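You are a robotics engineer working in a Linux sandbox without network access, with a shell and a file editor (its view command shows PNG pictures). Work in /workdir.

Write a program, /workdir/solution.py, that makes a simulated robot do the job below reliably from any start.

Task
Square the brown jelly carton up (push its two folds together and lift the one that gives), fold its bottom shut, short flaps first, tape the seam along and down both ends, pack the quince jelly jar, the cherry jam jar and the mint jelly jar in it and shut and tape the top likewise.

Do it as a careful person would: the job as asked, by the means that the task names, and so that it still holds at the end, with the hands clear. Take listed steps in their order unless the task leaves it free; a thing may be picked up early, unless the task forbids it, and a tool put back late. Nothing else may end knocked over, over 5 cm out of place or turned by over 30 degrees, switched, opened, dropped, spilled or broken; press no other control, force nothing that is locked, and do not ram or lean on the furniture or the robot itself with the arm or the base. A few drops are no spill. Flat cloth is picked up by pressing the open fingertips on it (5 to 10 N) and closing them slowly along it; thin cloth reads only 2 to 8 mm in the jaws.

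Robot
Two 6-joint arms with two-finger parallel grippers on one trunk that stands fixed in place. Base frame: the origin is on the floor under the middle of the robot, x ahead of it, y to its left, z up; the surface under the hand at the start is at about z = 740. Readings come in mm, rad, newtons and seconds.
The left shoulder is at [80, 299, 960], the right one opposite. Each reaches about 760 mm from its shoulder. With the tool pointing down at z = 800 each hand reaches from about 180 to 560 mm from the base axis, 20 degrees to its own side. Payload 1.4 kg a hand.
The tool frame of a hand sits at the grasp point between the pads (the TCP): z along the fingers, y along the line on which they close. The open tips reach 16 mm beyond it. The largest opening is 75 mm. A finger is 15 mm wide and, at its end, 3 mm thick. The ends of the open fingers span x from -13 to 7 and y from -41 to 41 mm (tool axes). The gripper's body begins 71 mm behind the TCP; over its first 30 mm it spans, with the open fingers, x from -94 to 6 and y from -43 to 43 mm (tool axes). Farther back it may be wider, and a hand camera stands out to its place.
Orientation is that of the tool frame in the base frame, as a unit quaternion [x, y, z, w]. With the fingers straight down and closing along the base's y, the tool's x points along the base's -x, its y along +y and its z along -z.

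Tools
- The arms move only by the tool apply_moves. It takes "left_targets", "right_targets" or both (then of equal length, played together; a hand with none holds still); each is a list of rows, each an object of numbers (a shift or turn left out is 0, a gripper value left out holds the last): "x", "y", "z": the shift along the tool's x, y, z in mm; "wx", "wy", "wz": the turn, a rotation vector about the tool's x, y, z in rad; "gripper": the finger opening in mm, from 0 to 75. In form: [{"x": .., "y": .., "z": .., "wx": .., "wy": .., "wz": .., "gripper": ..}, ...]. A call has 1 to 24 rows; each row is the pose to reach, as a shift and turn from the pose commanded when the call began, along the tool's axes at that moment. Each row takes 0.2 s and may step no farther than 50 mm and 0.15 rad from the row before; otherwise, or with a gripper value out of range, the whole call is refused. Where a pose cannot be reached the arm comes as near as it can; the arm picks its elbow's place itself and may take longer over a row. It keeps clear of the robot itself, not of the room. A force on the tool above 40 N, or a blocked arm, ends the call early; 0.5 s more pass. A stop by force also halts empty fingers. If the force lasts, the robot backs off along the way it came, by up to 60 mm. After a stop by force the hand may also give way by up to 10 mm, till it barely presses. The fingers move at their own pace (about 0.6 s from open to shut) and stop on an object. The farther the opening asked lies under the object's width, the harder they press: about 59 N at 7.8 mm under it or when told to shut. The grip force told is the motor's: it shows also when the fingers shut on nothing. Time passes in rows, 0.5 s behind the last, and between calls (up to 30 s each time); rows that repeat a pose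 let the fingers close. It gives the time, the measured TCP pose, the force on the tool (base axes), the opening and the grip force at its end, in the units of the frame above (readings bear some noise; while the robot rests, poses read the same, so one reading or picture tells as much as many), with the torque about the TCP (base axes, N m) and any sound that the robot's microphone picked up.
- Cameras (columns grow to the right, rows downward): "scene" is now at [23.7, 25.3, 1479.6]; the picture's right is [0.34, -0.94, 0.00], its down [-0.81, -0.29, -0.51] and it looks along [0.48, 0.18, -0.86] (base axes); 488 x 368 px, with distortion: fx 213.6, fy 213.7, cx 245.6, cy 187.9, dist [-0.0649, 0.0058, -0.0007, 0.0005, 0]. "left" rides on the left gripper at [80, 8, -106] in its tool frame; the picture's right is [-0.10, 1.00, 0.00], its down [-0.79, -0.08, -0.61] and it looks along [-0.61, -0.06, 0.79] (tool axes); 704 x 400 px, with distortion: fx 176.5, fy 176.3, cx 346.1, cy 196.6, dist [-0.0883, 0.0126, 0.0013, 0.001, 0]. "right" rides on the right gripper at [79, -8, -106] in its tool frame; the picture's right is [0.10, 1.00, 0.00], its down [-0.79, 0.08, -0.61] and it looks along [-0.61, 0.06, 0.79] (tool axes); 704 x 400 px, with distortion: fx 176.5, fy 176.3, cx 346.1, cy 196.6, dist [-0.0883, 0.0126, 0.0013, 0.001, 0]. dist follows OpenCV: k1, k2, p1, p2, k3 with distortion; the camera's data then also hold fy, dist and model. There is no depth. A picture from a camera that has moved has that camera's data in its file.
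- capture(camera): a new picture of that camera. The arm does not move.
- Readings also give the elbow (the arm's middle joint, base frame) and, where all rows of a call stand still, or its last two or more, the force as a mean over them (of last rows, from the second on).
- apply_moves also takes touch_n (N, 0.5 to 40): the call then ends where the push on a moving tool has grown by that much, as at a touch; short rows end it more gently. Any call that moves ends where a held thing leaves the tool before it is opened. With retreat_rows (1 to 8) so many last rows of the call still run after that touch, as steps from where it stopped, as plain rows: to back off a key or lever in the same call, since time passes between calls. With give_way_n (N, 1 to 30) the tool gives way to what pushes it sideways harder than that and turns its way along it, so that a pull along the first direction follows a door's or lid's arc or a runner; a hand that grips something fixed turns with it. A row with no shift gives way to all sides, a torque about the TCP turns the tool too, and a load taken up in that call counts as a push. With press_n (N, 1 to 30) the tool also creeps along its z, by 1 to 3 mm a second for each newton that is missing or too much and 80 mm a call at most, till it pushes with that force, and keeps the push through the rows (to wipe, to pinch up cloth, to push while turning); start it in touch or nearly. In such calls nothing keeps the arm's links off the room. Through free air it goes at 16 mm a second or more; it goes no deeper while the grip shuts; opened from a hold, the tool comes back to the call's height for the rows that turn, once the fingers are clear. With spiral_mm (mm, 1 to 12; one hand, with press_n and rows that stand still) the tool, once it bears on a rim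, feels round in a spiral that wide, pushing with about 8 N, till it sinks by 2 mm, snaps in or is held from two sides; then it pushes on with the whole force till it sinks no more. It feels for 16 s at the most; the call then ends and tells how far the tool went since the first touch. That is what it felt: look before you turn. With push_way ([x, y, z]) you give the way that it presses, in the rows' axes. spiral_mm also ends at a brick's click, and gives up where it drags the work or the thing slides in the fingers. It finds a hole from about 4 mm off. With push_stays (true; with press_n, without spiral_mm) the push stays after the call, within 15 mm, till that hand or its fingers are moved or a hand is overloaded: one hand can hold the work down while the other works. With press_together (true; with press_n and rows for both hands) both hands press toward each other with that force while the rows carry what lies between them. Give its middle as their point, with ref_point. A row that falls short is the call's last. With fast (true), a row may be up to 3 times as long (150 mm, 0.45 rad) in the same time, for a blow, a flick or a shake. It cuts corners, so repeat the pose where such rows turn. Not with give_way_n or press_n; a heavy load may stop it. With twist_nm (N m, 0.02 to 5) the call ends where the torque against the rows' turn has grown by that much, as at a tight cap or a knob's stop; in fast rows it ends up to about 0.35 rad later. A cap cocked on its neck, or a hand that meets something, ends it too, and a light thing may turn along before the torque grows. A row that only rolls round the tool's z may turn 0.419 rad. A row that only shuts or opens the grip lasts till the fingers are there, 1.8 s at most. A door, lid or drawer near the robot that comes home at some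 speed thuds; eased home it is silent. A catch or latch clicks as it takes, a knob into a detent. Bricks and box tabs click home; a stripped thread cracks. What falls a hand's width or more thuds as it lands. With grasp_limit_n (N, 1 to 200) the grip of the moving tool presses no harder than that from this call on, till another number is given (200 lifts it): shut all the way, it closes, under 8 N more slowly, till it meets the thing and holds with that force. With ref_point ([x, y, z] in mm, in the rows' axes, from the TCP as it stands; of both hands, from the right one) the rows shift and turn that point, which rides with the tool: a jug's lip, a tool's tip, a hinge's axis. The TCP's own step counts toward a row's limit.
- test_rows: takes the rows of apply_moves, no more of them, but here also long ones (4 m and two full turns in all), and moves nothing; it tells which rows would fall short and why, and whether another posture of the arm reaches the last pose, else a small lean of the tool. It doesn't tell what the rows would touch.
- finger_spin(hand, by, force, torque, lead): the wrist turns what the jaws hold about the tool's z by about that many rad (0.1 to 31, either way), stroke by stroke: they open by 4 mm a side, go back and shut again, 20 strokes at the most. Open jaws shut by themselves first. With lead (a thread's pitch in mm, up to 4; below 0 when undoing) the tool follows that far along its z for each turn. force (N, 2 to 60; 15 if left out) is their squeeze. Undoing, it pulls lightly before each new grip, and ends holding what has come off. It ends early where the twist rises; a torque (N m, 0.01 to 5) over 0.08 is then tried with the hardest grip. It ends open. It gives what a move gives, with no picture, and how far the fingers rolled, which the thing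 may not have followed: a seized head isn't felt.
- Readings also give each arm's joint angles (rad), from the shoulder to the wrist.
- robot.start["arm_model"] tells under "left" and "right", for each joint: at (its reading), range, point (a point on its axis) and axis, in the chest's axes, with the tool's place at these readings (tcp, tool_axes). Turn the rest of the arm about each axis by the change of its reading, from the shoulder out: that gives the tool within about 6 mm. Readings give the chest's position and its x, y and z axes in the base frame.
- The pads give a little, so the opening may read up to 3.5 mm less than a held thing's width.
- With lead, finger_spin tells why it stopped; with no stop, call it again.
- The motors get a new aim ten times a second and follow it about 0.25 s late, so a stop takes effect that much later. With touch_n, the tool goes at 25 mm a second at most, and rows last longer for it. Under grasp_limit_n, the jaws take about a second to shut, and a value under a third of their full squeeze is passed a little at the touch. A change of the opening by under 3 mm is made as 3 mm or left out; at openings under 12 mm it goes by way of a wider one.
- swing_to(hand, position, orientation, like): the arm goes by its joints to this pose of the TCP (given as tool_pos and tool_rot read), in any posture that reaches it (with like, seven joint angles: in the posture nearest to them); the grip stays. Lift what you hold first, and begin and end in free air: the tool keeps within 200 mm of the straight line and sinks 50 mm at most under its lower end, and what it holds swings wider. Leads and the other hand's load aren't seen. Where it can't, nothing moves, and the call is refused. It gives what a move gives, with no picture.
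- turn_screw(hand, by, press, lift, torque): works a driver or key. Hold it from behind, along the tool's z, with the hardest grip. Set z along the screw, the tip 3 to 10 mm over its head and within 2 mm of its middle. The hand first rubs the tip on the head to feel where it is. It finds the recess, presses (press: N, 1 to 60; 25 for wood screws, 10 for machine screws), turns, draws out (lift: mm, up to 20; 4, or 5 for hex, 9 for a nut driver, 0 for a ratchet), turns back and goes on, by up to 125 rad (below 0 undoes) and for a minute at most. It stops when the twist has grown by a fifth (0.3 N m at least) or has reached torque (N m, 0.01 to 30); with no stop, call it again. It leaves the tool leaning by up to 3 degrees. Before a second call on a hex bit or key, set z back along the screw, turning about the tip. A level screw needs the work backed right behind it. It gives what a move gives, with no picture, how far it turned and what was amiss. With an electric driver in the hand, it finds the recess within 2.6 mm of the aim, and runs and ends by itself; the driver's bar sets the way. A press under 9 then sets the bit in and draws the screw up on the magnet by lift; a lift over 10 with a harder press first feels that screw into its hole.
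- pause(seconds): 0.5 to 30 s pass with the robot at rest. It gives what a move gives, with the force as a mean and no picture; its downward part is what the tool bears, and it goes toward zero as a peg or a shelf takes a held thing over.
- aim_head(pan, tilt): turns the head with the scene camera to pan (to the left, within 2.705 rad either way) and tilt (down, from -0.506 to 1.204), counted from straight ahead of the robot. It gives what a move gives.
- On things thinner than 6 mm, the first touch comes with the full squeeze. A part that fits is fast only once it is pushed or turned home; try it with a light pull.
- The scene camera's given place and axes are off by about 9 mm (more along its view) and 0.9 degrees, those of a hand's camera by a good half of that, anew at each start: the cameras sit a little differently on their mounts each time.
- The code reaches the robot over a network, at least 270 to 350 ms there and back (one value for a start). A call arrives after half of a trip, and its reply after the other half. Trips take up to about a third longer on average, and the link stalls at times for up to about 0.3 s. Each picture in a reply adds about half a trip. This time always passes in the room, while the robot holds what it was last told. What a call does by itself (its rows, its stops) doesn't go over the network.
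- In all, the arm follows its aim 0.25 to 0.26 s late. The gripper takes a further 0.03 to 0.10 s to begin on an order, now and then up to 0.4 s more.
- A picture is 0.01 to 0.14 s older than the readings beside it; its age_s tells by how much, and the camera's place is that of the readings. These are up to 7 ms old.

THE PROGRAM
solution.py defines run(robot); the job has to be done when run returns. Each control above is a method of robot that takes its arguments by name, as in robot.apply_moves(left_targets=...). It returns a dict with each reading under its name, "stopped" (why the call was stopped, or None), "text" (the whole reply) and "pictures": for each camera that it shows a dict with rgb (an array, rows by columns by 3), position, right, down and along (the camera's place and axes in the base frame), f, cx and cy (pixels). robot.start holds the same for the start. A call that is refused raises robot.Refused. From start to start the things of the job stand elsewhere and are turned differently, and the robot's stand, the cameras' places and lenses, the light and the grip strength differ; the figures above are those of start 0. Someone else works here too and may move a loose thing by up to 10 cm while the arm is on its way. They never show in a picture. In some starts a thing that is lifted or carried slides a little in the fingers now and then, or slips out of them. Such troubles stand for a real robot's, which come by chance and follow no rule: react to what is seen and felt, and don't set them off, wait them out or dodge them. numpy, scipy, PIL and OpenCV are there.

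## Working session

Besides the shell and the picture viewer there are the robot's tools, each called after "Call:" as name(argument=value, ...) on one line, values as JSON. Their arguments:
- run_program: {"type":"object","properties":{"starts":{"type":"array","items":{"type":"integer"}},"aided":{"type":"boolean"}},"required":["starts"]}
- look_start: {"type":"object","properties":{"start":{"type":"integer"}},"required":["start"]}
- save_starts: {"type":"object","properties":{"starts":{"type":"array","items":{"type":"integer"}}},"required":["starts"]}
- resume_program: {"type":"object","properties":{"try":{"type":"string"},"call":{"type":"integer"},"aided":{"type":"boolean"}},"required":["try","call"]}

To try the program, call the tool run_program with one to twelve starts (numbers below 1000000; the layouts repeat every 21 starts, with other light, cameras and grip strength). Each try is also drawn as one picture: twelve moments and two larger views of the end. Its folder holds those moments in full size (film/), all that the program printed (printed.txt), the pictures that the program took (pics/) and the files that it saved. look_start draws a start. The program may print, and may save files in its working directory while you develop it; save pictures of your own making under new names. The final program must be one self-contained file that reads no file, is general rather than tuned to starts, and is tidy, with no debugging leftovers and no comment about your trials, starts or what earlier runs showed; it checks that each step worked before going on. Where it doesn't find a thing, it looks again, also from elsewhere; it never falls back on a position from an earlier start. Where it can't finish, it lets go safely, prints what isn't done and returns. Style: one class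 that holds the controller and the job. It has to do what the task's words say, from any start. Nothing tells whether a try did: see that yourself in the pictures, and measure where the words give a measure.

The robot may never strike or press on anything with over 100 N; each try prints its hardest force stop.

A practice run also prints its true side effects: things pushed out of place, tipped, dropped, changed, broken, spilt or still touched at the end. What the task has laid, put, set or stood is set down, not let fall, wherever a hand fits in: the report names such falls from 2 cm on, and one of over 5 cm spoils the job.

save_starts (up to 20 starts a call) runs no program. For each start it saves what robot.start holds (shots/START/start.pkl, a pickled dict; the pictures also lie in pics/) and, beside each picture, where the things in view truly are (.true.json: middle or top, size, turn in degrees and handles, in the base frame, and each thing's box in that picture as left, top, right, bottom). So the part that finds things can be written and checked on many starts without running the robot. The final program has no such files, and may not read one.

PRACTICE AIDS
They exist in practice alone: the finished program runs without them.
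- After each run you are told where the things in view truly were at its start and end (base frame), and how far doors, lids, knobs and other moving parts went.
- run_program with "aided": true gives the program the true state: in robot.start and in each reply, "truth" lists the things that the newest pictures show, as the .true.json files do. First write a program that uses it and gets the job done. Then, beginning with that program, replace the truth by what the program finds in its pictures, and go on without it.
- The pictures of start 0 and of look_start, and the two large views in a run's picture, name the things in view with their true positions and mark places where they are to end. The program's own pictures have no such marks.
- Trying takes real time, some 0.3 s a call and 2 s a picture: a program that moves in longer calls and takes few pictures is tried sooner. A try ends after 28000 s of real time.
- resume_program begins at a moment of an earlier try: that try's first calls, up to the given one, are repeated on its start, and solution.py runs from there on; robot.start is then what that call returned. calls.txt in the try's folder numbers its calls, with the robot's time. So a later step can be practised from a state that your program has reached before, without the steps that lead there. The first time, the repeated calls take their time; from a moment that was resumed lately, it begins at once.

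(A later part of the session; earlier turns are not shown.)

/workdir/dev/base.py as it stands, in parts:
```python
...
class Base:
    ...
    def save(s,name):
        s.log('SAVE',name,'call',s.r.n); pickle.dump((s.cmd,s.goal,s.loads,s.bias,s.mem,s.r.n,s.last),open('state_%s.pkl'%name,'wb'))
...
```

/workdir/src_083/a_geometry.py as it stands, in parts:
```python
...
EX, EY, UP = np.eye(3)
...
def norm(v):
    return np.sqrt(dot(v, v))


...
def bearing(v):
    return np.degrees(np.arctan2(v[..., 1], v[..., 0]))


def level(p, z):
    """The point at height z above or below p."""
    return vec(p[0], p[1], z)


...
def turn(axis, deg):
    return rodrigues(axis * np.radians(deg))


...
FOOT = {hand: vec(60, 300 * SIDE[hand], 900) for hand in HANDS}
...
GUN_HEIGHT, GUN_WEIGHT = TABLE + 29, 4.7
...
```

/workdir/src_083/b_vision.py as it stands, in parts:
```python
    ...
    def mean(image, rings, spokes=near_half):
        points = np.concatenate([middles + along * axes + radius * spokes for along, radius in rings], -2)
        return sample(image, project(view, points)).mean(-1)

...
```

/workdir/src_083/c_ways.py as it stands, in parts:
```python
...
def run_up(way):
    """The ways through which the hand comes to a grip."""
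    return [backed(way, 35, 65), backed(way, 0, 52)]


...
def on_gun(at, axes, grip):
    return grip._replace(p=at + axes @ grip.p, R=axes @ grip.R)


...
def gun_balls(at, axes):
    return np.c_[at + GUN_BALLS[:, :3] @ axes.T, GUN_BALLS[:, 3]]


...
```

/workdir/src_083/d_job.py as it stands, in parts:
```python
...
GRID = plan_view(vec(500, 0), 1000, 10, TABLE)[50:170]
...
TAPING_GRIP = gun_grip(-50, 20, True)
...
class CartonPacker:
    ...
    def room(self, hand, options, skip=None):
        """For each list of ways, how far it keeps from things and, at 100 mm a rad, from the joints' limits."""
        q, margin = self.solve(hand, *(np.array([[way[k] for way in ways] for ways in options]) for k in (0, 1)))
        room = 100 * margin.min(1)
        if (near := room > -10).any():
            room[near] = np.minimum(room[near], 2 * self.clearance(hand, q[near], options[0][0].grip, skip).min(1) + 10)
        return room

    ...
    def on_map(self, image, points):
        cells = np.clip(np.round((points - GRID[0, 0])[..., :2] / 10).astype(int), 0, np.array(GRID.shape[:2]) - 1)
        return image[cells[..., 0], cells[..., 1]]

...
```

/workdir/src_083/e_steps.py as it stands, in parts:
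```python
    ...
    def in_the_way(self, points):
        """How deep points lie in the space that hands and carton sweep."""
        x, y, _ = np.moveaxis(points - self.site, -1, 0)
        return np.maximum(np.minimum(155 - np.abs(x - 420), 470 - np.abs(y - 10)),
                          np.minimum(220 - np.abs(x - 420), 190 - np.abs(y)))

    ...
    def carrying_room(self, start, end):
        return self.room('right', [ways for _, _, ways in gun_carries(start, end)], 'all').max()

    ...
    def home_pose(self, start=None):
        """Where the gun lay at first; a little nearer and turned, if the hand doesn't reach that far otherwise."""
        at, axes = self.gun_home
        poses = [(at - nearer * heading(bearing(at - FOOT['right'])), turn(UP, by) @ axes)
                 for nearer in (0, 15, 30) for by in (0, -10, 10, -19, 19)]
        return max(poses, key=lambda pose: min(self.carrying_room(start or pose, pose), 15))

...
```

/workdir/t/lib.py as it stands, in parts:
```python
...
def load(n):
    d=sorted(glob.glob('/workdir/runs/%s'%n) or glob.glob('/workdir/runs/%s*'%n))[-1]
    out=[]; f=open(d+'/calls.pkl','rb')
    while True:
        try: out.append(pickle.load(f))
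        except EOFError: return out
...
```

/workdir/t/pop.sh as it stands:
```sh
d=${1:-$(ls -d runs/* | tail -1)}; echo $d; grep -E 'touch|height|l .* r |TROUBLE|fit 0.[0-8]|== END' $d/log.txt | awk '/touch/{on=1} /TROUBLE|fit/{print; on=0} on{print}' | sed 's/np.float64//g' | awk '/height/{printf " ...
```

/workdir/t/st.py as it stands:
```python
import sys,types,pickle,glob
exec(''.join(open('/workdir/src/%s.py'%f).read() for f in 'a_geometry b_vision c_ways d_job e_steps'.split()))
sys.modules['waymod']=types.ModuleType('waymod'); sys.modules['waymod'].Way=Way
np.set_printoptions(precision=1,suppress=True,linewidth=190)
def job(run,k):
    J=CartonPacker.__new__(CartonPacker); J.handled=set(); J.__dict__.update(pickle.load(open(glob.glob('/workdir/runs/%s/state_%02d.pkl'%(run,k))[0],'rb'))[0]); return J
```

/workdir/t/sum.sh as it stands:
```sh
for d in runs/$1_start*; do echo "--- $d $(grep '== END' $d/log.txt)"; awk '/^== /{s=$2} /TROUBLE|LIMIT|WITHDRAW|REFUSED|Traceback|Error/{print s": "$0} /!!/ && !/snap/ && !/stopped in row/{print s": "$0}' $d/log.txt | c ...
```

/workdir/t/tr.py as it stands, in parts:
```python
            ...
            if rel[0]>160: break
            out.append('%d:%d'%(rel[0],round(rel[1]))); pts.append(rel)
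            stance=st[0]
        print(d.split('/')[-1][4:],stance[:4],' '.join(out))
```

```bash
cd /workdir && bash t/sum.sh 083 170 6 | grep -v "^    flaps" | sed "s/stopped in row \([0-9]*\) (\([a-z]*\) hand): /row \1 \2: /; s/the commanded pose is now the measured one//"
```

```text
--- runs/083_start100 == END call 578 t=1159
--- runs/083_start101 == END call 567 t=1166
--- runs/083_start102 == END call 632 t=1227
4: TROUBLE #88 the jar is not where it was ['slide:1542', 'take_stock:1363', 'clear_jars:1471', 'shift_jar:1423', 'take_jar:1396']
16: TROUBLE #525 the tape gun has slid in the fingers ['seal:1956', 'tape:1991', 'gun_shift:2027']
--- runs/083_start103 == END call 556 t=1116
--- runs/083_start104 == END call 482 t=1039
4: TROUBLE #89 the jar is not where it was ['slide:1542', 'take_stock:1363', 'clear_jars:1471', 'shift_jar:1423', 'take_jar:1396']
10: TROUBLE #346 the tape does not hold ['seal:1960', 'check_tape:2044']
10: TROUBLE #351 the carton has moved ['seal:1953', 'drag:1717', 'approach:1588', 'confirm:1228']
10: TROUBLE #358 the carton has moved ['seal:1953', 'drag:1717', 'approach:1588', 'confirm:1228']
10: TROUBLE #365 the carton has moved ['seal:1953', 'drag:1717', 'approach:1588', 'confirm:1228']
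10: TROUBLE #397 the carton has moved ['seal:1953', 'drag:1717', 'approach:1588', 'confirm:1228']
--- runs/083_start105 == END call 580 t=1171
--- runs/083_start107 == END call 432 t=818
7: TROUBLE #231 the carton stays flat ['square_up:1646', 'pop_open:2161', 'pop_open:1626']
7: TROUBLE #271 the carton stays flat ['square_up:1646', 'pop_open:2161', 'pop_open:1626']
7: TROUBLE #306 the carton stays flat ['square_up:1646', 'pop_open:2161', 'pop_open:1626']
7: TROUBLE #346 the carton stays flat ['square_up:1646', 'pop_open:2161', 'pop_open:1626']
10: TROUBLE #412 no hand reaches there ['seal:1950', 'carry_gun:1923', 'best:1581']
10: TROUBLE #415 no hand reaches there ['seal:1950', 'carry_gun:1923', 'best:1581']
--- runs/083_start115 == END call 90 t=160
3: TROUBLE #70 no hand reaches there ['choose_gun_stand:1885', 'fetch_gun:1876', 'best:1581']
3: TROUBLE #73 no hand reaches there ['choose_gun_stand:1885', 'fetch_gun:1876', 'best:1581']
3: TROUBLE #76 no hand reaches there ['choose_gun_stand:1885', 'fetch_gun:1876', 'best:1581']
3: TROUBLE #79 no hand reaches there ['choose_gun_stand:1885', 'fetch_gun:1876', 'best:1581']
3: TROUBLE #82 no hand reaches there ['choose_gun_stand:1885', 'fetch_gun:1876', 'best:1581']
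3: TROUBLE #85 no hand reaches there ['choose_gun_stand:1885', 'fetch_gun:1876', 'best:1581']
   
--- runs/083_start116 == END call 478 t=949
8:   LIMIT -0.00 right 3 [ 415.7 -156.3  911. ]
11:   LIMIT -0.03 right 3 [ 446.8 -122.5  931.4]
12: TROUBLE #414 row 5 left: the force on the tool passed its limit at 40 N (the readings are from after the stop); the commanded pose is now the measur
12: TROUBLE #439 row 3 left: the force on the tool passed its limit at 40 N (the readings are from after the stop); the commanded pose is now the measur
12: WITHDRAW FAILED row 1 left: the force on the tool passed its limit at 40 N (the readings are from after the stop); the commanded pose is now the mea
12: WITHDRAW FAILED row 9 left: the force on the tool passed its limit at 40 N (the readings are from after the stop); the commanded pose is now the mea
--- runs/083_start97 == END call 441 t=907
10: TROUBLE #361 the tape does not hold ['seal:1960', 'check_tape:2044']
10: TROUBLE #366 the carton has moved ['seal:1953', 'drag:1717', 'approach:1588', 'confirm:1228']
10: TROUBLE #373 the carton has moved ['seal:1953', 'drag:1717', 'approach:1588', 'confirm:1228']
10: TROUBLE #380 the carton has moved ['seal:1953', 'drag:1717', 'approach:1588', 'confirm:1228']
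10: TROUBLE #387 the carton has moved ['seal:1953', 'drag:1717', 'approach:1588', 'confirm:1228']
10: TROUBLE #394 the carton has moved ['seal:1953', 'drag:1717', 'approach:1588', 'confirm:1228']
--- runs/083_start98 == END call 568 t=1119
--- runs/083_start99 == END call 600 t=1162
4: TROUBLE #89 the jar is not where it was ['slide:1542', 'take_stock:1363', 'clear_jars:1471', 'shift_jar:1423', 'take_jar:1396']
```

```bash
cd /workdir && python3 t/tr.py 083 2>&1 | cut -c1-150; for s in 97 104; do awk '/^== 10/,/^== 11/' runs/083_start$s/log.txt | grep -E "hub|taped|flaps|heard" | head -8 | cut -c1-120; done; cat t/p1.py; grep -n "capture" runs/083_start97/calls.txt | awk -F: '$1>345 && $1<365' | cut -c1-80;  grep -n "capture" runs/083_start104/calls.txt | awk -F: '$1>330 && $1<349' | cut -c1-80
```

```text
start100 stil -151:6 -140:4 -136:5 -136:5 -99:4 -63:4 -9:1 46:2 101:1 115:-5 137:-2 139:-3 133:-2 131:-5 133:-6
start100 upri -147:0 -138:-2 -133:-1 -136:-2 -93:3 -59:3 -3:2 51:5 103:6 119:1 141:2 143:0 133:7 132:-2 134:-2
start101 stil -148:-1 -137:-3 -133:-4 -134:-3 -93:0 -58:-1 -4:-4 49:-5 101:-3 115:-5 137:-5 138:-6 130:-5 128:-8 130:-8
start101 upri -144:-2 -133:-3 -130:-5 -130:-3 -87:0 -56:0 0:-1 53:-1 103:1 117:-2 140:0 142:-2 130:0 128:-3 131:-4
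start102 stil -142:3 -131:0 -127:2 -128:2 -90:0 -56:3 -1:1 48:0 100:0 112:-1 134:0 135:-2 129:0 129:-2 132:-3
start102 upri -135:-1 -128:-2 -121:-3 -122:1 -82:0 -49:-1 5:-2 57:1 106:1 117:-2 140:0 141:0 129:5 130:-2 133:-3
start103 stil -139:2 -130:2 -125:2 -126:3 -95:2 -56:0 -1:-1 49:-4 102:-4 116:-5 137:-4 138:-6 135:-4 135:-9 137:-10
start103 upri -136:4 -129:-2 -123:-2 -123:-1 -86:2 -53:2 1:0 54:2 105:2 118:0 141:2 141:1 135:3 135:-2 139:-2
start104 stil -134:2 -126:-1 -121:-1 -117:4 -111:17 -111:20 -113:24 -14:0 35:4 46:2 66:5 64:3 56:8 -8:26 -11:13 -10:1
start105 stil -149:-6 -140:-7 -136:-9 -135:-7 -96:-6 -62:-6 -8:-6 44:-5 96:-4 111:-8 133:-6 133:-7 129:-5 128:-8 130:-9
start105 upri -145:-8 -138:-8 -131:-9 -134:-9 -96:-8 -59:-6 -4:-6 48:-5 98:-4 113:-7 135:-7 137:-8 129:-4 128:-8 131:-9
start116 stil -143:8 -133:8 -131:7 -130:8 -100:6 -59:6 -5:2 44:1 97:0 110:-2 132:-1 133:0 132:-4 131:-4 133:-4
start97 stil -126:-1 -121:-2 -111:-6 -114:-3 -116:40 -102:10 -65:3 -12:3 39:-1 49:1 72:3 70:-5 56:4 -7:26 -8:15 -6:-3
start98 stil -154:3 -144:4 -138:2 -139:3 -113:-1 -70:-3 -15:-2 35:-1 88:1 104:-1 125:1 126:-1 125:-7 124:-4 125:-6
start98 upri -150:1 -144:-1 -139:1 -138:1 -94:3 -62:5 -6:6 45:5 99:8 112:3 134:5 135:5 125:8 123:1 125:-2
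start99 stil -150:2 -140:1 -134:-1 -137:-1 -98:1 -62:1 -10:1 43:3 94:5 108:0 129:3 131:3 129:0 129:-3 130:-3
start99 upri -146:2 -137:-1 -134:-2 -133:-2 -93:0 -60:0 -7:0 45:1 95:2 110:-1 132:1 134:0 128:3 127:-2 130:-2
  flaps [86. 90.] true [422.3  -4.  866.3] 151.6 open 87 tilt 0 fb=90 ft=1 bb=90 lb=92
  hub_shift [ 1.1  0.7 -0.4]
   !! #341 apply_moves None ['heard: snap, rip']
   !! #345 apply_moves None ['heard: snap']
  taped 0.6666666666666666
  taped 0.0
  taped 1.0
  flaps [80. 86.] true [374.2  28.9 866.2] 150.8 open 87 tilt 0 fb=90 bb=90 bt=1 lb=91
  flaps [94. 90.] true [422.7   0.2 866.3] 152.0 open 87 tilt 0 fb=90 rb=93 bb=90 lb=92
  hub_shift [-0.2  0.6  2.1]
   !! #326 apply_moves None ['heard: snap, rip']
   !! #330 apply_moves None ['heard: snap']
  taped 0.8333333333333334
  taped 0.0
  taped 1.0
  flaps [80. 88.] true [372.3  30.2 866.3] 149.1 open 87 tilt 0 fb=90 bb=90 lb=92
# p1.py RUN call... : recorded pictures
exec(open('/workdir/t/lib.py').read())
ims=[]
for a in sys.argv[1:]:
    if '_start' in a: D=load(a); continue
    m=int(a)
    while D[m][0]!='capture': m+=1
    c=D[m][1]['camera']; im=D[m][2]['pictures'][c]['rgb'][...,::-1].copy()
    if c=='scene': im=cv2.resize(im[30:300,10:485],(704,400),interpolation=cv2.INTER_CUBIC)
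    cv2.putText(im,'%d %s'%(m,c),(5,15),0,.5,(0,0,255),1); ims.append(im)
sheet(ims,2)
353:353 706.1 s capture
356:356 710.4 s capture
360:360 718.6 s capture
364:364 726.0 s capture
338:338 680.7 s capture
341:341 686.4 s capture
345:345 696.1 s capture
```

```bash
cd /workdir && for s in 97 104 99; do echo $s; awk '/^== 10/,/^== 11/' runs/083_start$s/log.txt | awk '/hub_shift/{f=1} /taped/{f=0} f' | sed 's/ true \(\[[^]]*\] [-0-9.]*\).*tilt \([0-9]*\).*/ T \1 t\2/' | cut -c1-150 | head -$([ $s = 99 ] && echo 12 || echo 19); done
```

```text
97
  hub_shift [ 1.1  0.7 -0.4]
    #321 r [ 622.  -88. 1058.] lag [-1.  0.  2.] T [422.6  -4.  866.3] 151.6 t0
    #322 r [ 621.  -87. 1056.] lag [-1. -0.  5.] T [422.6  -4.  866.3] 151.6 t0
    #323 r [ 612.  -82. 1053.] lag [ 0.  1. -4.] T [422.6  -4.  866.3] 151.6 t0
    #324 r [ 606.  -79. 1057.] lag [-0.  0. -1.] T [422.6  -4.  866.3] 151.6 t0
    #326 r [ 596.  -74. 1125.] lag [-1. -2.  3.] T [422.5  -3.8 866.3] 151.5 t0
    #328 r [ 493.  -20. 1126.] lag [ 33. -26. -10.] T [422.3  -3.8 866.3] 151.5 t0
    #330 l [443.  72. 932.] lag [-1.  1.  3.] T [373.9  27.5 866.3] 151.0 t0
    #334 r [ 218.  122. 1076.] lag [-0. -3.  4.] T [374.3  28.5 866.3] 150.8 t0
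    #335 r [ 196.  130. 1074.] lag [ 1. -3.  8.] T [374.3  28.5 866.3] 150.8 t0
    #336 r [ 195.  131. 1040.] lag [ 4. -1. 31.] T [374.3  28.5 866.3] 150.8 t0
    #337 r [ 198.  125. 1034.] lag [ 7. -3. 30.] T [374.3  28.5 866.3] 150.8 t0
    #338 l [443.  72. 932.] lag [-2.  1.  3.] T [374.3  28.5 866.3] 150.8 t0
    #339 r [ 232.  107. 1024.] lag [ 37. -30.  50.] T [374.3  28.5 866.3] 150.8 t0
    #340 r [ 248.   99. 1033.] lag [ 39. -27.  57.] T [374.3  28.5 866.3] 150.8 t0
   !! #341 apply_moves None ['heard: snap, rip']
    #341 r [ 264.   90. 1040.] lag [ 41. -23.  62.] T [374.3  28.5 866.3] 150.8 t0
    #342 r [ 219.  114. 1050.] lag [14.  2. 65.] T [374.3  28.5 866.3] 150.8 t0
    #343 l [443.  72. 977.] lag [-2.  1. -0.] T [374.3  28.5 866.3] 150.8 t0
104
  hub_shift [-0.2  0.6  2.1]
    #306 r [ 624.  -84. 1058.] lag [-2. -1.  7.] T [422.8   0.1 866.3] 152.0 t0
    #307 r [ 623.  -83. 1056.] lag [-2. -0.  9.] T [422.8   0.1 866.3] 152.0 t0
    #308 r [ 614.  -79. 1052.] lag [-0. -2. -2.] T [422.8   0.1 866.3] 152.0 t0
    #309 r [ 608.  -74. 1055.] lag [-1.  0.  1.] T [422.8   0.1 866.3] 152.0 t0
    #311 r [ 599.  -70. 1123.] lag [-2. -0.  0.] T [422.8   0.2 866.3] 152.0 t0
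    #313 r [ 496.  -15. 1124.] lag [ 36. -29. -20.] T [422.8   0.2 866.3] 152.0 t0
    #315 l [445.  77. 932.] lag [-1.  0.  2.] T [372.   29.  866.3] 148.9 t0
    #319 r [ 221.  128. 1073.] lag [-0. -1.  4.] T [372.3  30.  866.3] 148.8 t0
    #320 r [ 200.  137. 1071.] lag [ 3. -2.  6.] T [372.3  30.  866.3] 148.8 t0
    #321 r [ 197.  138. 1040.] lag [ 4. -1. 25.] T [372.3  30.  866.3] 148.8 t0
    #322 r [ 200.  133. 1034.] lag [ 6. -2. 27.] T [372.3  30.  866.3] 148.8 t0
    #323 l [445.  77. 932.] lag [-2.  3.  1.] T [372.3  30.  866.3] 148.8 t0
    #324 r [ 233.  115. 1023.] lag [ 37. -29.  49.] T [372.3  30.  866.3] 148.8 t0
    #325 r [ 249.  107. 1033.] lag [ 39. -28.  55.] T [372.3  30.  866.3] 148.8 t0
   !! #326 apply_moves None ['heard: snap, rip']
    #326 r [ 266.   98. 1040.] lag [ 40. -24.  61.] T [372.3  30.  866.3] 148.8 t0
    #327 r [ 221.  122. 1050.] lag [13.  2. 62.] T [372.3  30.  866.3] 148.8 t0
    #328 l [445.  77. 977.] lag [-1.  1. -1.] T [372.3  30.  866.3] 148.8 t0
99
  hub_shift [ 2.5  0.4 -0.3]
    #307 r [ 625.  -86. 1058.] lag [-1.  0.  7.] T [434.4   6.6 866.3] 152.3 t0
    #308 r [ 623.  -85. 1056.] lag [-1.  1.  5.] T [434.4   6.6 866.3] 152.3 t0
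    #309 r [ 613.  -81. 1054.] lag [ 2. -0. -1.] T [434.4   6.6 866.3] 152.3 t0
    #310 r [ 605.  -77. 1056.] lag [ 1.  0. -0.] T [434.4   6.6 866.3] 152.3 t0
    #312 r [ 596.  -72. 1125.] lag [-0. -1.  7.] T [434.4   6.6 866.3] 152.3 t0
    #314 r [ 493.  -17. 1125.] lag [ 5. -2. -1.] T [434.4   6.6 866.3] 152.3 t0
    #316 l [446.  75. 932.] lag [0. 1. 3.] T [434.4   6.6 866.3] 152.3 t0
    #320 r [ 218.  125. 1075.] lag [-0.  0.  6.] T [434.4   6.6 866.3] 152.3 t0
    #321 r [ 196.  134. 1073.] lag [ 1. -1.  4.] T [434.4   6.6 866.3] 152.3 t0
    #322 r [ 197.  134. 1041.] lag [ 2. -1.  9.] T [434.4   6.6 866.3] 152.3 t0
    #323 r [ 204.  129. 1038.] lag [-3.  3.  8.] T [434.4   6.6 866.3] 152.3 t0
```

```bash
cd /workdir && sed "s/out.append('%d:%d'%(rel\[0\],round(rel\[1\])))/out.append('%d^%d'%(rel[0],round(rel[2]))+('(c%.0f,%.0f t%.0f)'%(*((np.array(g['centre'])-np.r_[st[1][:2],(866+52 if st[0]=='stilted' else 792+52)])@turn(UP,st[1][2]))[[0,2]],th) if len(out) in (3,4) else ''))/; s/' '.join(out))/' '.join(out[:7]))/" t/tr.py > t/tr3.py; python3 t/tr3.py 083 082 | grep stil | cut -c1-150; sed -n 322,330p runs/083_start97/calls.txt | cut -c1-100
```

```text
start100 stil -151^-52 -140^-51 -136^22 -136^24(c-197,161 t-4) -99^12(c-140,157 t4) -63^12 -9^13
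start101 stil -148^-49 -137^-49 -133^26 -134^26(c-196,163 t-5) -93^12(c-136,156 t3) -58^12 -4^13
start102 stil -142^-48 -131^-44 -127^23 -128^27(c-197,160 t-8) -90^15(c-139,157 t1) -56^14 -1^13
start103 stil -139^-45 -130^-44 -125^21 -126^27(c-199,159 t-9) -95^15(c-145,157 t0) -56^15 -1^13
start104 stil -134^-43 -126^-37 -121^41 -117^29(c-196,157 t-12) -111^-8(c-161,134 t0) -111^-3 -113^-1
start105 stil -149^-51 -140^-50 -136^22 -135^23(c-200,159 t-6) -96^13(c-141,156 t2) -62^12 -8^13
start116 stil -143^-49 -133^-48 -131^25 -130^27(c-197,162 t-7) -100^13(c-145,157 t3) -59^14 -5^13
start97 stil -126^-44 -121^-37 -111^65 -114^43(c-196,169 t-13) -116^-51(c-164,90 t1) -102^8 -65^13
start98 stil -154^-53 -144^-52 -138^16 -139^24(c-194,164 t-1) -113^11(c-143,158 t8) -70^12 -15^13
start99 stil -150^-52 -140^-47 -134^20 -137^25(c-198,162 t-4) -98^12(c-139,157 t4) -62^13 -10^13
start83 stil -136^-33 -127^-36 -121^36 -120^34(c-197,164 t-11) -87^17(c-142,157 t-2) -52^16 1^13
start85 stil -143^-43 -135^-45 -129^26 -129^28(c-197,162 t-7) -97^14(c-142,157 t2) -60^14 -5^13
start86 stil -145^-46 -137^-45 -131^21 -132^23(c-195,160 t-5) -89^13(c-134,157 t3) -56^13 -5^13
start87 stil -143^-50 -133^-49 -130^21 -129^23(c-197,157 t-7) -102^14(c-147,157 t2) -59^14 -4^13
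start88 stil -153^-52 -144^-53 -138^20 -138^21(c-193,160 t-2) -98^11(c-133,157 t6) -65^12 -11^13
start89 stil -146^-46 -135^-46 -130^23 -132^27(c-196,163 t-6) -90^12(c-135,156 t2) -57^12 -2^12
start90 stil -145^-44 -138^-43 -134^27 -91^13(c-137,156 t2) -58^13(c-97,158 t5) -3^13 49^11
start90 stil -147^-44 -135^-44 -131^29 -90^13(c-135,156 t2) -57^13(c-96,158 t5) -2^12 50^11
start91 stil -144^-45 -137^-47 -132^20 -134^26(c-197,163 t-5) -94^12(c-136,157 t4) -60^12 -5^13
start92 stil -141^-41 -133^-41 -128^29 -128^31(c-198,164 t-8) -90^15(c-140,157 t1) -57^15 -2^13
start93 stil -155^-52 -148^-51 -141^17 -143^25(c-196,166 t-1) -99^10(c-134,156 t6) -66^10 -12^12
start95 stil -144^-42 -135^-42 -128^24 -126^28(c-194,162 t-7) -89^13(c-137,156 t1) -55^13 -1^13
start96 stil -138^-40 -129^-42 -124^25 -122^31(c-198,161 t-10) -95^16(c-146,157 t-0) -58^15 -2^13
322 620.1 s apply_moves
323 621.7 s apply_moves
324 622.9 s apply_moves
325 627.8 s apply_moves
326 628.9 s apply_moves
327 633.8 s apply_moves
328 636.6 s apply_moves
329 641.4 s apply_moves
330 642.9 s apply_moves
```

```bash
cd /workdir && cat > tmp/f.py <<'EOF'
exec(open('/workdir/t/lib.py').read())
np.set_printoptions(precision=2,suppress=True,linewidth=190)
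for run,a in (('083_start97',323),('083_start104',308),('083_start99',309)):
    D=load(run); print(run)
    for m in range(a,a+7):
        n,k,r=D[m]; rows=k.get('right_targets',[])
        print(m,len(rows),np.delete(r['right_joint angles'],2),np.round(r['right_tool_pos']),np.round(r['right_ft_force']),r.get('heard'),[l[:150] for l in r['text'].split('\n') if 'joints allow' in l or 'reach' in l])
EOF
python3 tmp/f.py
```

```text
083_start97
323 3 [ 0.15  0.81  0.82  0.61  0.7  -0.25] [ 617.  -93. 1035.] [12. -0. -0.] None ["right joints allow a turn about the tool's z of: [2.269, -1.745]"]
324 2 [ 0.16  0.77  0.87  0.58  0.71 -0.24] [ 611.  -90. 1040.] [ 2. -1. -3.] None ["right joints allow a turn about the tool's z of: [2.269, -1.745]"]
325 20 [ 0.17  0.91  0.35  0.99  0.74 -0.24] [ 599.  -87. 1099.] [ 6.  0. -2.] rip, rip ["right joints allow a turn about the tool's z of: [0.0, -1.745]"]
326 1 [ 0.17  0.92  0.3   0.98  0.73 -0.25] [ 602.  -86. 1112.] [ 4.  1. -3.] None ["right joints allow a turn about the tool's z of: [0.0, -1.745]"]
327 20 [ 0.28  0.46  1.21  0.5   1.   -0.39] [ 565.  -75. 1075.] [ 4. -3. -6.] None ["right joints allow a turn about the tool's z of: [2.443, -1.745]"]
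328 9 [ 0.36  0.3   1.37  0.42  1.1  -0.39] [ 531.  -55. 1094.] [ 8. -1.  0.] rip ["right joints allow a turn about the tool's z of: [2.443, -1.745]"]
329 0 [ 0.38  0.3   1.38  0.48  1.04 -0.31] [ 508.  -41. 1085.] [ 2.  0. -3.] None ["left joints allow a turn about the tool's z of: [0.524, -3.665]"]
083_start104
308 3 [ 0.15  0.79  0.87  0.55  0.69 -0.27] [ 618.  -92. 1038.] [ 4.  1. -2.] None ["right joints allow a turn about the tool's z of: [2.269, -1.745]"]
309 2 [ 0.17  0.76  0.9   0.54  0.7  -0.26] [ 612.  -86. 1044.] [ 2.  1. -3.] None ["right joints allow a turn about the tool's z of: [2.269, -1.745]"]
310 20 [ 0.18  0.83  0.48  0.86  0.73 -0.27] [ 602.  -82. 1113.] [ 7.  0. -1.] rip, rip ["right joints allow a turn about the tool's z of: [0.175, -1.745]"]
311 1 [ 0.18  0.86  0.43  0.89  0.73 -0.27] [ 603.  -82. 1110.] [-3. -2. -5.] None ["right joints allow a turn about the tool's z of: [0.0, -1.745]"]
312 20 [ 0.29  0.44  1.22  0.49  0.96 -0.38] [ 556.  -64. 1081.] [11. -1.  0.] rip ["right joints allow a turn about the tool's z of: [2.443, -1.745]"]
313 9 [ 0.36  0.31  1.41  0.38  1.1  -0.42] [ 534.  -55. 1086.] [ 5. -3. -5.] None ["right joints allow a turn about the tool's z of: [2.443, -1.745]"]
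314 0 [ 0.39  0.31  1.41  0.43  1.03 -0.34] [ 509.  -36. 1077.] [ 3.  1. -3.] None ["left joints allow a turn about the tool's z of: [0.524, -3.665]"]
083_start99
309 3 [ 0.15  0.73  0.94  0.44  0.63 -0.33] [ 617.  -90. 1061.] [-0.  0. -6.] None ["right joints allow a turn about the tool's z of: [2.443, -1.745]"]
310 2 [ 0.16  0.69  1.    0.42  0.64 -0.32] [ 609.  -85. 1064.] [-6.  0. -7.] None ["right joints allow a turn about the tool's z of: [2.269, -1.745]"]
311 20 [ 0.17  0.72  0.67  0.69  0.67 -0.32] [ 598.  -81. 1132.] [-8. -2. -9.] rip, rip ["right joints allow a turn about the tool's z of: [0.524, -1.745]"]
312 1 [ 0.18  0.73  0.64  0.71  0.67 -0.33] [ 597.  -80. 1139.] [10.  1.  0.] None ["right joints allow a turn about the tool's z of: [0.349, -1.745]"]
313 20 [ 0.3   0.36  1.25  0.39  0.85 -0.37] [ 541.  -48. 1129.] [8. 2. 3.] rip ["right joints allow a turn about the tool's z of: [2.443, -1.571]"]
314 9 [ 0.39  0.23  1.44  0.31  0.94 -0.37] [ 501.  -26. 1130.] [ 7. -0.  5.] rip ["right joints allow a turn about the tool's z of: [2.443, -1.571]"]
315 0 [ 0.39  0.22  1.45  0.31  0.94 -0.37] [ 500.  -25. 1129.] [ 2. -0.  1.] None ["left joints allow a turn about the tool's z of: [0.524, -3.665]"]
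```

```bash
cd /workdir && awk '/^== 5/,/^== 8/' runs/083_start107/log.txt | sed 's/ true \(\[[^]]*\] [-0-9.]*\) open \([0-9]*\).*/ T \1 o\2/' | awk '/gun|fit|TROUBLE|release/ || (/^    #/ && $1>="#208" && $1<="#230")' | cut -c1-150 | head -50; grep "gun \[" runs/083_start107/log.txt | tail -3 | cut -c1-100
```

```text
== 5 lay the tape gun ready call 143 t=267 cpu=11
  #153 release right [ 577.5 -297.   764. ] width 21.8
  #159 gun [ 584. -222.  769.] 72 1 | blue[ 587 -217  771]t3y73
    #213 l [447. 185. 798.] lag [1. 3. 2.] T [444.3 -13.4 748.2] -91.8 o2
    #214 r [ 429. -242.  798.] lag [-1. -1.  2.] T [444.3 -13.4 748.2] -91.8 o2
  fit 0.90 [438.1 -19.6 -92.4   2. ]
    #216 l [447. 185. 753.] lag [-0.  2. -2.] r [ 429. -242.  753.] lag [-2. -1.  5.] T [444.3 -13.4 748.2] -91.8 o2
    #217 l [447. 185. 753.] lag [-0.  2. -2.] r [ 429. -242.  764.] lag [-4.  0. -4.] T [444.3 -13.4 748.2] -91.8 o2
    #218 l [447. 185. 753.] lag [ 0.  2. -1.] r [ 429. -234.  763.] lag [-1. -0. -2.] T [444.3 -13.4 748.2] -91.8 o2
    #219 l [447. 185. 753.] lag [ 0.  2. -1.] r [ 430. -227.  764.] lag [-2. -1. -2.] T [444.3 -13.4 748.2] -91.8 o2
    #220 l [447. 185. 753.] lag [ 0.  2. -1.] r [ 430. -221.  765.] lag [-2. -0. -4.] T [444.3 -13.4 748.2] -91.8 o2
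    #221 l [447. 185. 753.] lag [ 0.  2. -1.] r [ 430. -218.  766.] lag [-2. -2. -5.] T [444.3 -13.4 748.2] -91.8 o2
    #222 l [447. 185. 753.] lag [ 0.  2. -1.] r [ 430. -215.  766.] lag [-1. -2. -4.] T [444.5 -13.4 748.2] -91.7 o2
    #223 l [447. 185. 753.] lag [ 0.  2. -1.] r [ 430. -212.  766.] lag [-2. -3. -3.] T [444.8 -12.9 748.2] -92.0 o2
    #224 l [447. 185. 753.] lag [ 0.  2. -1.] r [ 430. -209.  766.] lag [-2. -3. -2.] T [446.7 -11.  748.2] -92.5 o2
    #225 l [447. 185. 753.] lag [ 0.  2. -1.] r [ 430. -206.  765.] lag [-2. -5. -1.] T [448.2  -9.7 748.2] -93.0 o2
    #226 l [447. 185. 753.] lag [ 0.  2. -1.] r [ 431. -203.  764.] lag [-2. -5.  1.] T [450.9  -7.2 748.2] -94.1 o2
    #227 l [447. 188. 752.] lag [-3. -9. -1.] r [ 430. -208.  765.] lag [-4. 16.  6.] T [451.   -9.  748.2] -93.6 o2
    #229 l [447. 188. 752.] lag [ -7. -15.  -0.] r [436. -62. 900.] lag [-4.  8.  4.] T [449.1 -59.6 748.6] -89.1 o2
  fit 0.45 [409.   -4.6 -90.5  81.9]
TROUBLE #231 the carton stays flat ['square_up:1646', 'pop_open:2161', 'pop_open:1626']
  #237 gun [ 599. -263.  769.] 78 1 | blue[ 604 -254  771]t3y79
  #247 gun [ 583. -223.  769.] 66 1 | blue[ 589 -216  771]t3y67
  fit 0.92 [431.9 -18.8 -90.2   2. ]
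  fit 0.55 [434.7   4.5 -88.8  82.2]
TROUBLE #271 the carton stays flat ['square_up:1646', 'pop_open:2161', 'pop_open:1626']
  #278 gun [ 597. -252.  769.] 73 1 | blue[ 603 -245  771]t3y73
  #288 gun [ 583. -232.  769.] 64 1 | blue[ 588 -225  771]t3y64
  fit 0.91 [432.7 -20.9 -91.7   2. ]
  fit 0.49 [401.8  -3.3 -89.7  82. ]
TROUBLE #306 the carton stays flat ['square_up:1646', 'pop_open:2161', 'pop_open:1626']
  #312 gun [ 600. -266.  769.] 73 1 | blue[ 606 -258  771]t3y74
  #322 gun [ 597. -259.  769.] 72 1 | blue[ 604 -253  769]t1y72
  fit 0.92 [431.1 -20.5 -90.5   2. ]
  fit 0.53 [447.5  -0.8 -91.   80.4]
TROUBLE #346 the carton stays flat ['square_up:1646', 'pop_open:2161', 'pop_open:1626']
  #353 gun [ 607. -277.  769.] 75 1 | blue[ 615 -270  770]t1y75
  fit 0.98 [431.2 -17.9 -89.7   2. ]
  fit 0.79 [432.   68.5 -89.1  88.9]
  #312 gun [ 600. -266.  769.] 73 1 | blue[ 606 -258  771]t3y74
  #322 gun [ 597. -259.  769.] 72 1 | blue[ 604 -253  769]t1y72
  #353 gun [ 607. -277.  769.] 75 1 | blue[ 615 -270  770]t1y75
```

```bash
cd /workdir && cat > tmp/f.py <<'EOF'
exec(open('/workdir/t/st.py').read())
for run in ('083_start107','082_start86'):
    self=job(run,4); self.tries=0; print(run,self.gun[0],bearing(self.gun[1][:,0]),self.site, self.gun_stand[0])
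    spots = GRID[::2, ::2][((self.free > 55) & (norm((GRID - FOOT['right'])[..., :2]) < 600))[::2, ::2]]
    poses = [(level(spot, GUN_HEIGHT), turn(UP, yaw)) for spot in spots for yaw in range(0, 76, 15)]
    balls = np.array([gun_balls(*pose)[:, :3] for pose in poses])
    way=np.maximum(self.in_the_way(balls).max(1), 0); edge=np.maximum(35 - self.on_map(self.table, balls), 0).mean(1)
    costs = way+edge+20 * self.on_map(self.hidden, balls).mean(1) + [0.1 * norm(at - self.gun[0]) for at, _ in poses]
    cheap = np.argsort(costs)[:1500]
    grips = [[on_gun(poses[k][0] + off * EX, poses[k][1], TAPING_GRIP) for off in (0, 18)] for k in cheap]
    rooms = self.room('right', [[grip, farther, *run_up(grip), *run_up(farther)] for grip, farther in grips], 'all')
    o=np.argsort(costs[cheap] - 2 * np.minimum(rooms, 22) + 1e3 * (rooms < 5))[:np.sum(rooms >= 5)]
    home=self.home_pose()
    for j in o[:14]:
        k=cheap[j]; print(poses[k][0][:2],round(bearing(poses[k][1][:,0])),'way %.0f edge %.0f room %.0f'%(way[k],edge[k],rooms[j]),'from %.0f home %.0f'%(self.carrying_room(self.gun,poses[k]),self.carrying_room(home,poses[k])))
    print('fetched-home',self.carrying_room(self.gun,home))
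EOF
python3 tmp/f.py; python3 -c "
from PIL import Image
Image.open('/workdir/runs/083_start107/map.png').resize((804,480),0).save('/workdir/tmp/m.png')"
```

```text
083_start107 [ 750.9 -108.2  769. ] 28.874999999999996 [10. 10.  0.] [ 580. -220.  769.]
[ 580. -220.] 75 way 30 edge 0 room 17 from 31 home 16
[ 620. -280.] 60 way 19 edge 2 room 13 from 31 home -11
[ 600. -300.] 60 way 25 edge 5 room 18 from 27 home -11
[ 580. -200.] 75 way 41 edge 0 room 21 from 32 home 16
[ 600. -320.] 60 way 25 edge 6 room 19 from 7 home -11
[ 580. -320.] 60 way 30 edge 7 room 23 from 7 home -11
[ 620. -260.] 60 way 19 edge 1 room 9 from 32 home 16
[ 600. -340.] 60 way 10 edge 7 room 11 from -9 home -11
[ 580. -340.] 60 way 30 edge 9 room 23 from -9 home -11
[ 560. -200.] 75 way 50 edge 0 room 23 from 32 home 16
[ 580. -240.] 75 way 30 edge 1 room 12 from 28 home 9
[ 560. -220.] 75 way 50 edge 1 room 22 from 32 home 16
[ 620. -300.] 60 way 19 edge 4 room 8 from 27 home -11
[ 560. -240.] 75 way 50 edge 2 room 22 from 31 home 9
fetched-home 16.238633048380393
082_start86 [ 748.4 -106.   769. ] 27.375000000000004 [0. 0. 0.] [ 620. -260.  769.]
[ 620. -280.] 60 way 9 edge 2 room 12 from 32 home -9
[ 600. -320.] 60 way 15 edge 6 room 17 from 9 home -11
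[ 620. -260.] 60 way 9 edge 1 room 8 from 32 home 18
[ 580. -340.] 60 way 20 edge 9 room 23 from -9 home -11
[ 560. -220.] 75 way 40 edge 1 room 23 from 32 home 18
[ 560. -240.] 75 way 40 edge 2 room 22 from 32 home 9
[ 580. -240.] 75 way 20 edge 1 room 11 from 26 home 9
[ 580. -220.] 75 way 31 edge 0 room 15 from 32 home 18
[ 620. -300.] 60 way 9 edge 3 room 6 from 27 home -11
[ 560. -260.] 75 way 40 edge 3 room 22 from 29 home -9
[ 600. -300.] 60 way 29 edge 4 room 17 from 27 home -11
[ 580. -320.] 60 way 35 edge 7 room 22 from 9 home -11
[ 560. -200.] 75 way 51 edge 0 room 23 from 32 home 18
[ 600. -280.] 60 way 29 edge 3 room 13 from 32 home -9
fetched-home 18.39749706660297
```

```bash
cd /workdir; ls; wc -l src/*; ls runs | tail -30
```

```text
__pycache__
build.sh
dev
lg.sh
mk.sh
pics
runs
shots
solution.py
src
src_068
src_072
src_073
src_078
src_082
src_083
start0
t
tmp
tools_mont.py
v.py
   281 src/a_geometry.py
   439 src/b_vision.py
   101 src/c_ways.py
   542 src/d_job.py
   719 src/e_steps.py
  2082 total
079_start74
079_start75
079_start76
079_start79
080_start41
081_start41
082_start83
082_start85
082_start86
082_start87
082_start88
082_start89
082_start90
082_start91
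082_start92
082_start93
082_start95
082_start96
083_start100
083_start101
083_start102
083_start103
083_start104
083_start105
083_start107
083_start115
083_start116
083_start97
083_start98
083_start99
```

```bash
cd /workdir; cat src/c_ways.py
```

```text
# ---------------------------------------------------------------- ways of the hands

def fingertip(tip, R, grip=0, force=NONE):
    return Way(tip - 16 * R[:, 2], R, grip, force)


def leaning(toward, slope):
    """Tool axes that lean toward a level direction, with the camera behind and the jaws side by side."""
    return frame(lean(toward, slope), cross(UP, toward))


def edgewise(toward, slope, camera):
    """Tool axes that lean toward a level direction, with the camera beside and one jaw over the other."""
    return frame(lean(toward, slope), cross(lean(toward, slope), camera))


def backed(way, up, back=0):
    """The way raised and drawn back along the fingers, without its force."""
    return way._replace(p=way.p + up * UP - back * way.R[:, 2], force=NONE)


def run_up(way):
    """The ways through which the hand comes to a grip."""
    return [backed(way, 35, 65), backed(way, 0, 52)]


def raised(ways, up, back=0):
    return {hand: backed(way, up, back) for hand, way in ways.items()}


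def dragging(start, end):
    """The end of a stroke that presses down, with the pull that friction calls for."""
    return end._replace(force=end.force - 0.35 * end.force[2] * unit(end.p - start.p))


def between(start, end, share):
    """The pose and the forces on the hand part of the way from one way to another."""
    R = start.R @ rodrigues(share * rotvec(start.R.T @ end.R))
    forces = [(start.point, (share - 1) * start.force), (end.point, -share * end.force)]
    return start.p + share * (end.p - start.p), R, forces


def row_count(hand, start, end):
    """How many rows a straight move of the joints needs."""
    p, R = chain(hand, np.linspace(start, end, 13))[:2]
    return max(1, int(np.ceil(12 * max(norm(np.diff(p, axis=0)).max() / 45, angle_between(R[1:], R[:-1]).max() / 0.135))))


def clamp(middle, inward, reach, roll, tilt, grip, force=0):
    """Both hands pointing at each other across the carton, rolled about that line and tilted off it."""
    down, ways = turn(inward, -roll) @ -UP, {}
    for hand in HANDS:
        push = SIDE[hand] * inward
        z = push * cos(tilt) + down * sin(tilt)
        ways[hand] = fingertip(middle - reach * push, frame(z, cross(z, down)), grip, force * push)
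    return ways


def hinged(hinge, inward, angle, radius, out=0):
    """A fingertip's place on the outside of a flap, the direction up the flap, and that out of it."""
    along, outward = UP * cos(angle) + inward * sin(angle), UP * sin(angle) - inward * cos(angle)
    return hinge + radius * along + (3.5 + out) * outward, along, outward


def gun_grip(place, slope, camera_ahead):
    """A hold on the handle, in the gun's own axes."""
    return Way(vec(place, HANDLE[1], -5), frame(lean(EX, slope), -EY if camera_ahead else EY), 60)


def on_gun(at, axes, grip):
    return grip._replace(p=at + axes @ grip.p, R=axes @ grip.R)


def gun_carries(start, end):
    """Plans for carrying the gun from one pose to another, one for each hold on its handle."""
    plans = []
    for place, slope, camera_ahead in product((-50, -75, -100, -125), (-15, -8, 0, 15, 30, 38, 45), (False, True)):
        if camera_ahead or slope >= np.interp(place, [-100, -75, -50], [-15, -8, 15]):     # else the gripper's body meets the roll
            ways = [on_gun(*pose, gun_grip(place, slope, camera_ahead)) for pose in (start, end)]
            plans.append(('right', abs(slope) / 5 - place / 10, [*ways, *run_up(ways[0]), *run_up(ways[1])]))
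    return plans


def rolling_axes(along, tilt):
    """Axes of the gun when it stands on its roller, tilted toward the way that it goes."""
    x, y = lean(-along, tilt), UP * sin(tilt) - along * cos(tilt)
    return np.column_stack([x, y, cross(x, y)])


def jar_balls(at, radius=34):
    return vec(*[(*at[:2], TABLE + height, radius) for height in (20, 52)])


def gun_balls(at, axes):
    return np.c_[at + GUN_BALLS[:, :3] @ axes.T, GUN_BALLS[:, 3]]


def ball_distance(balls, points):
    return (norm(points[..., None, :] - balls[:, :3]) - balls[:, 3]).min(-1)
```

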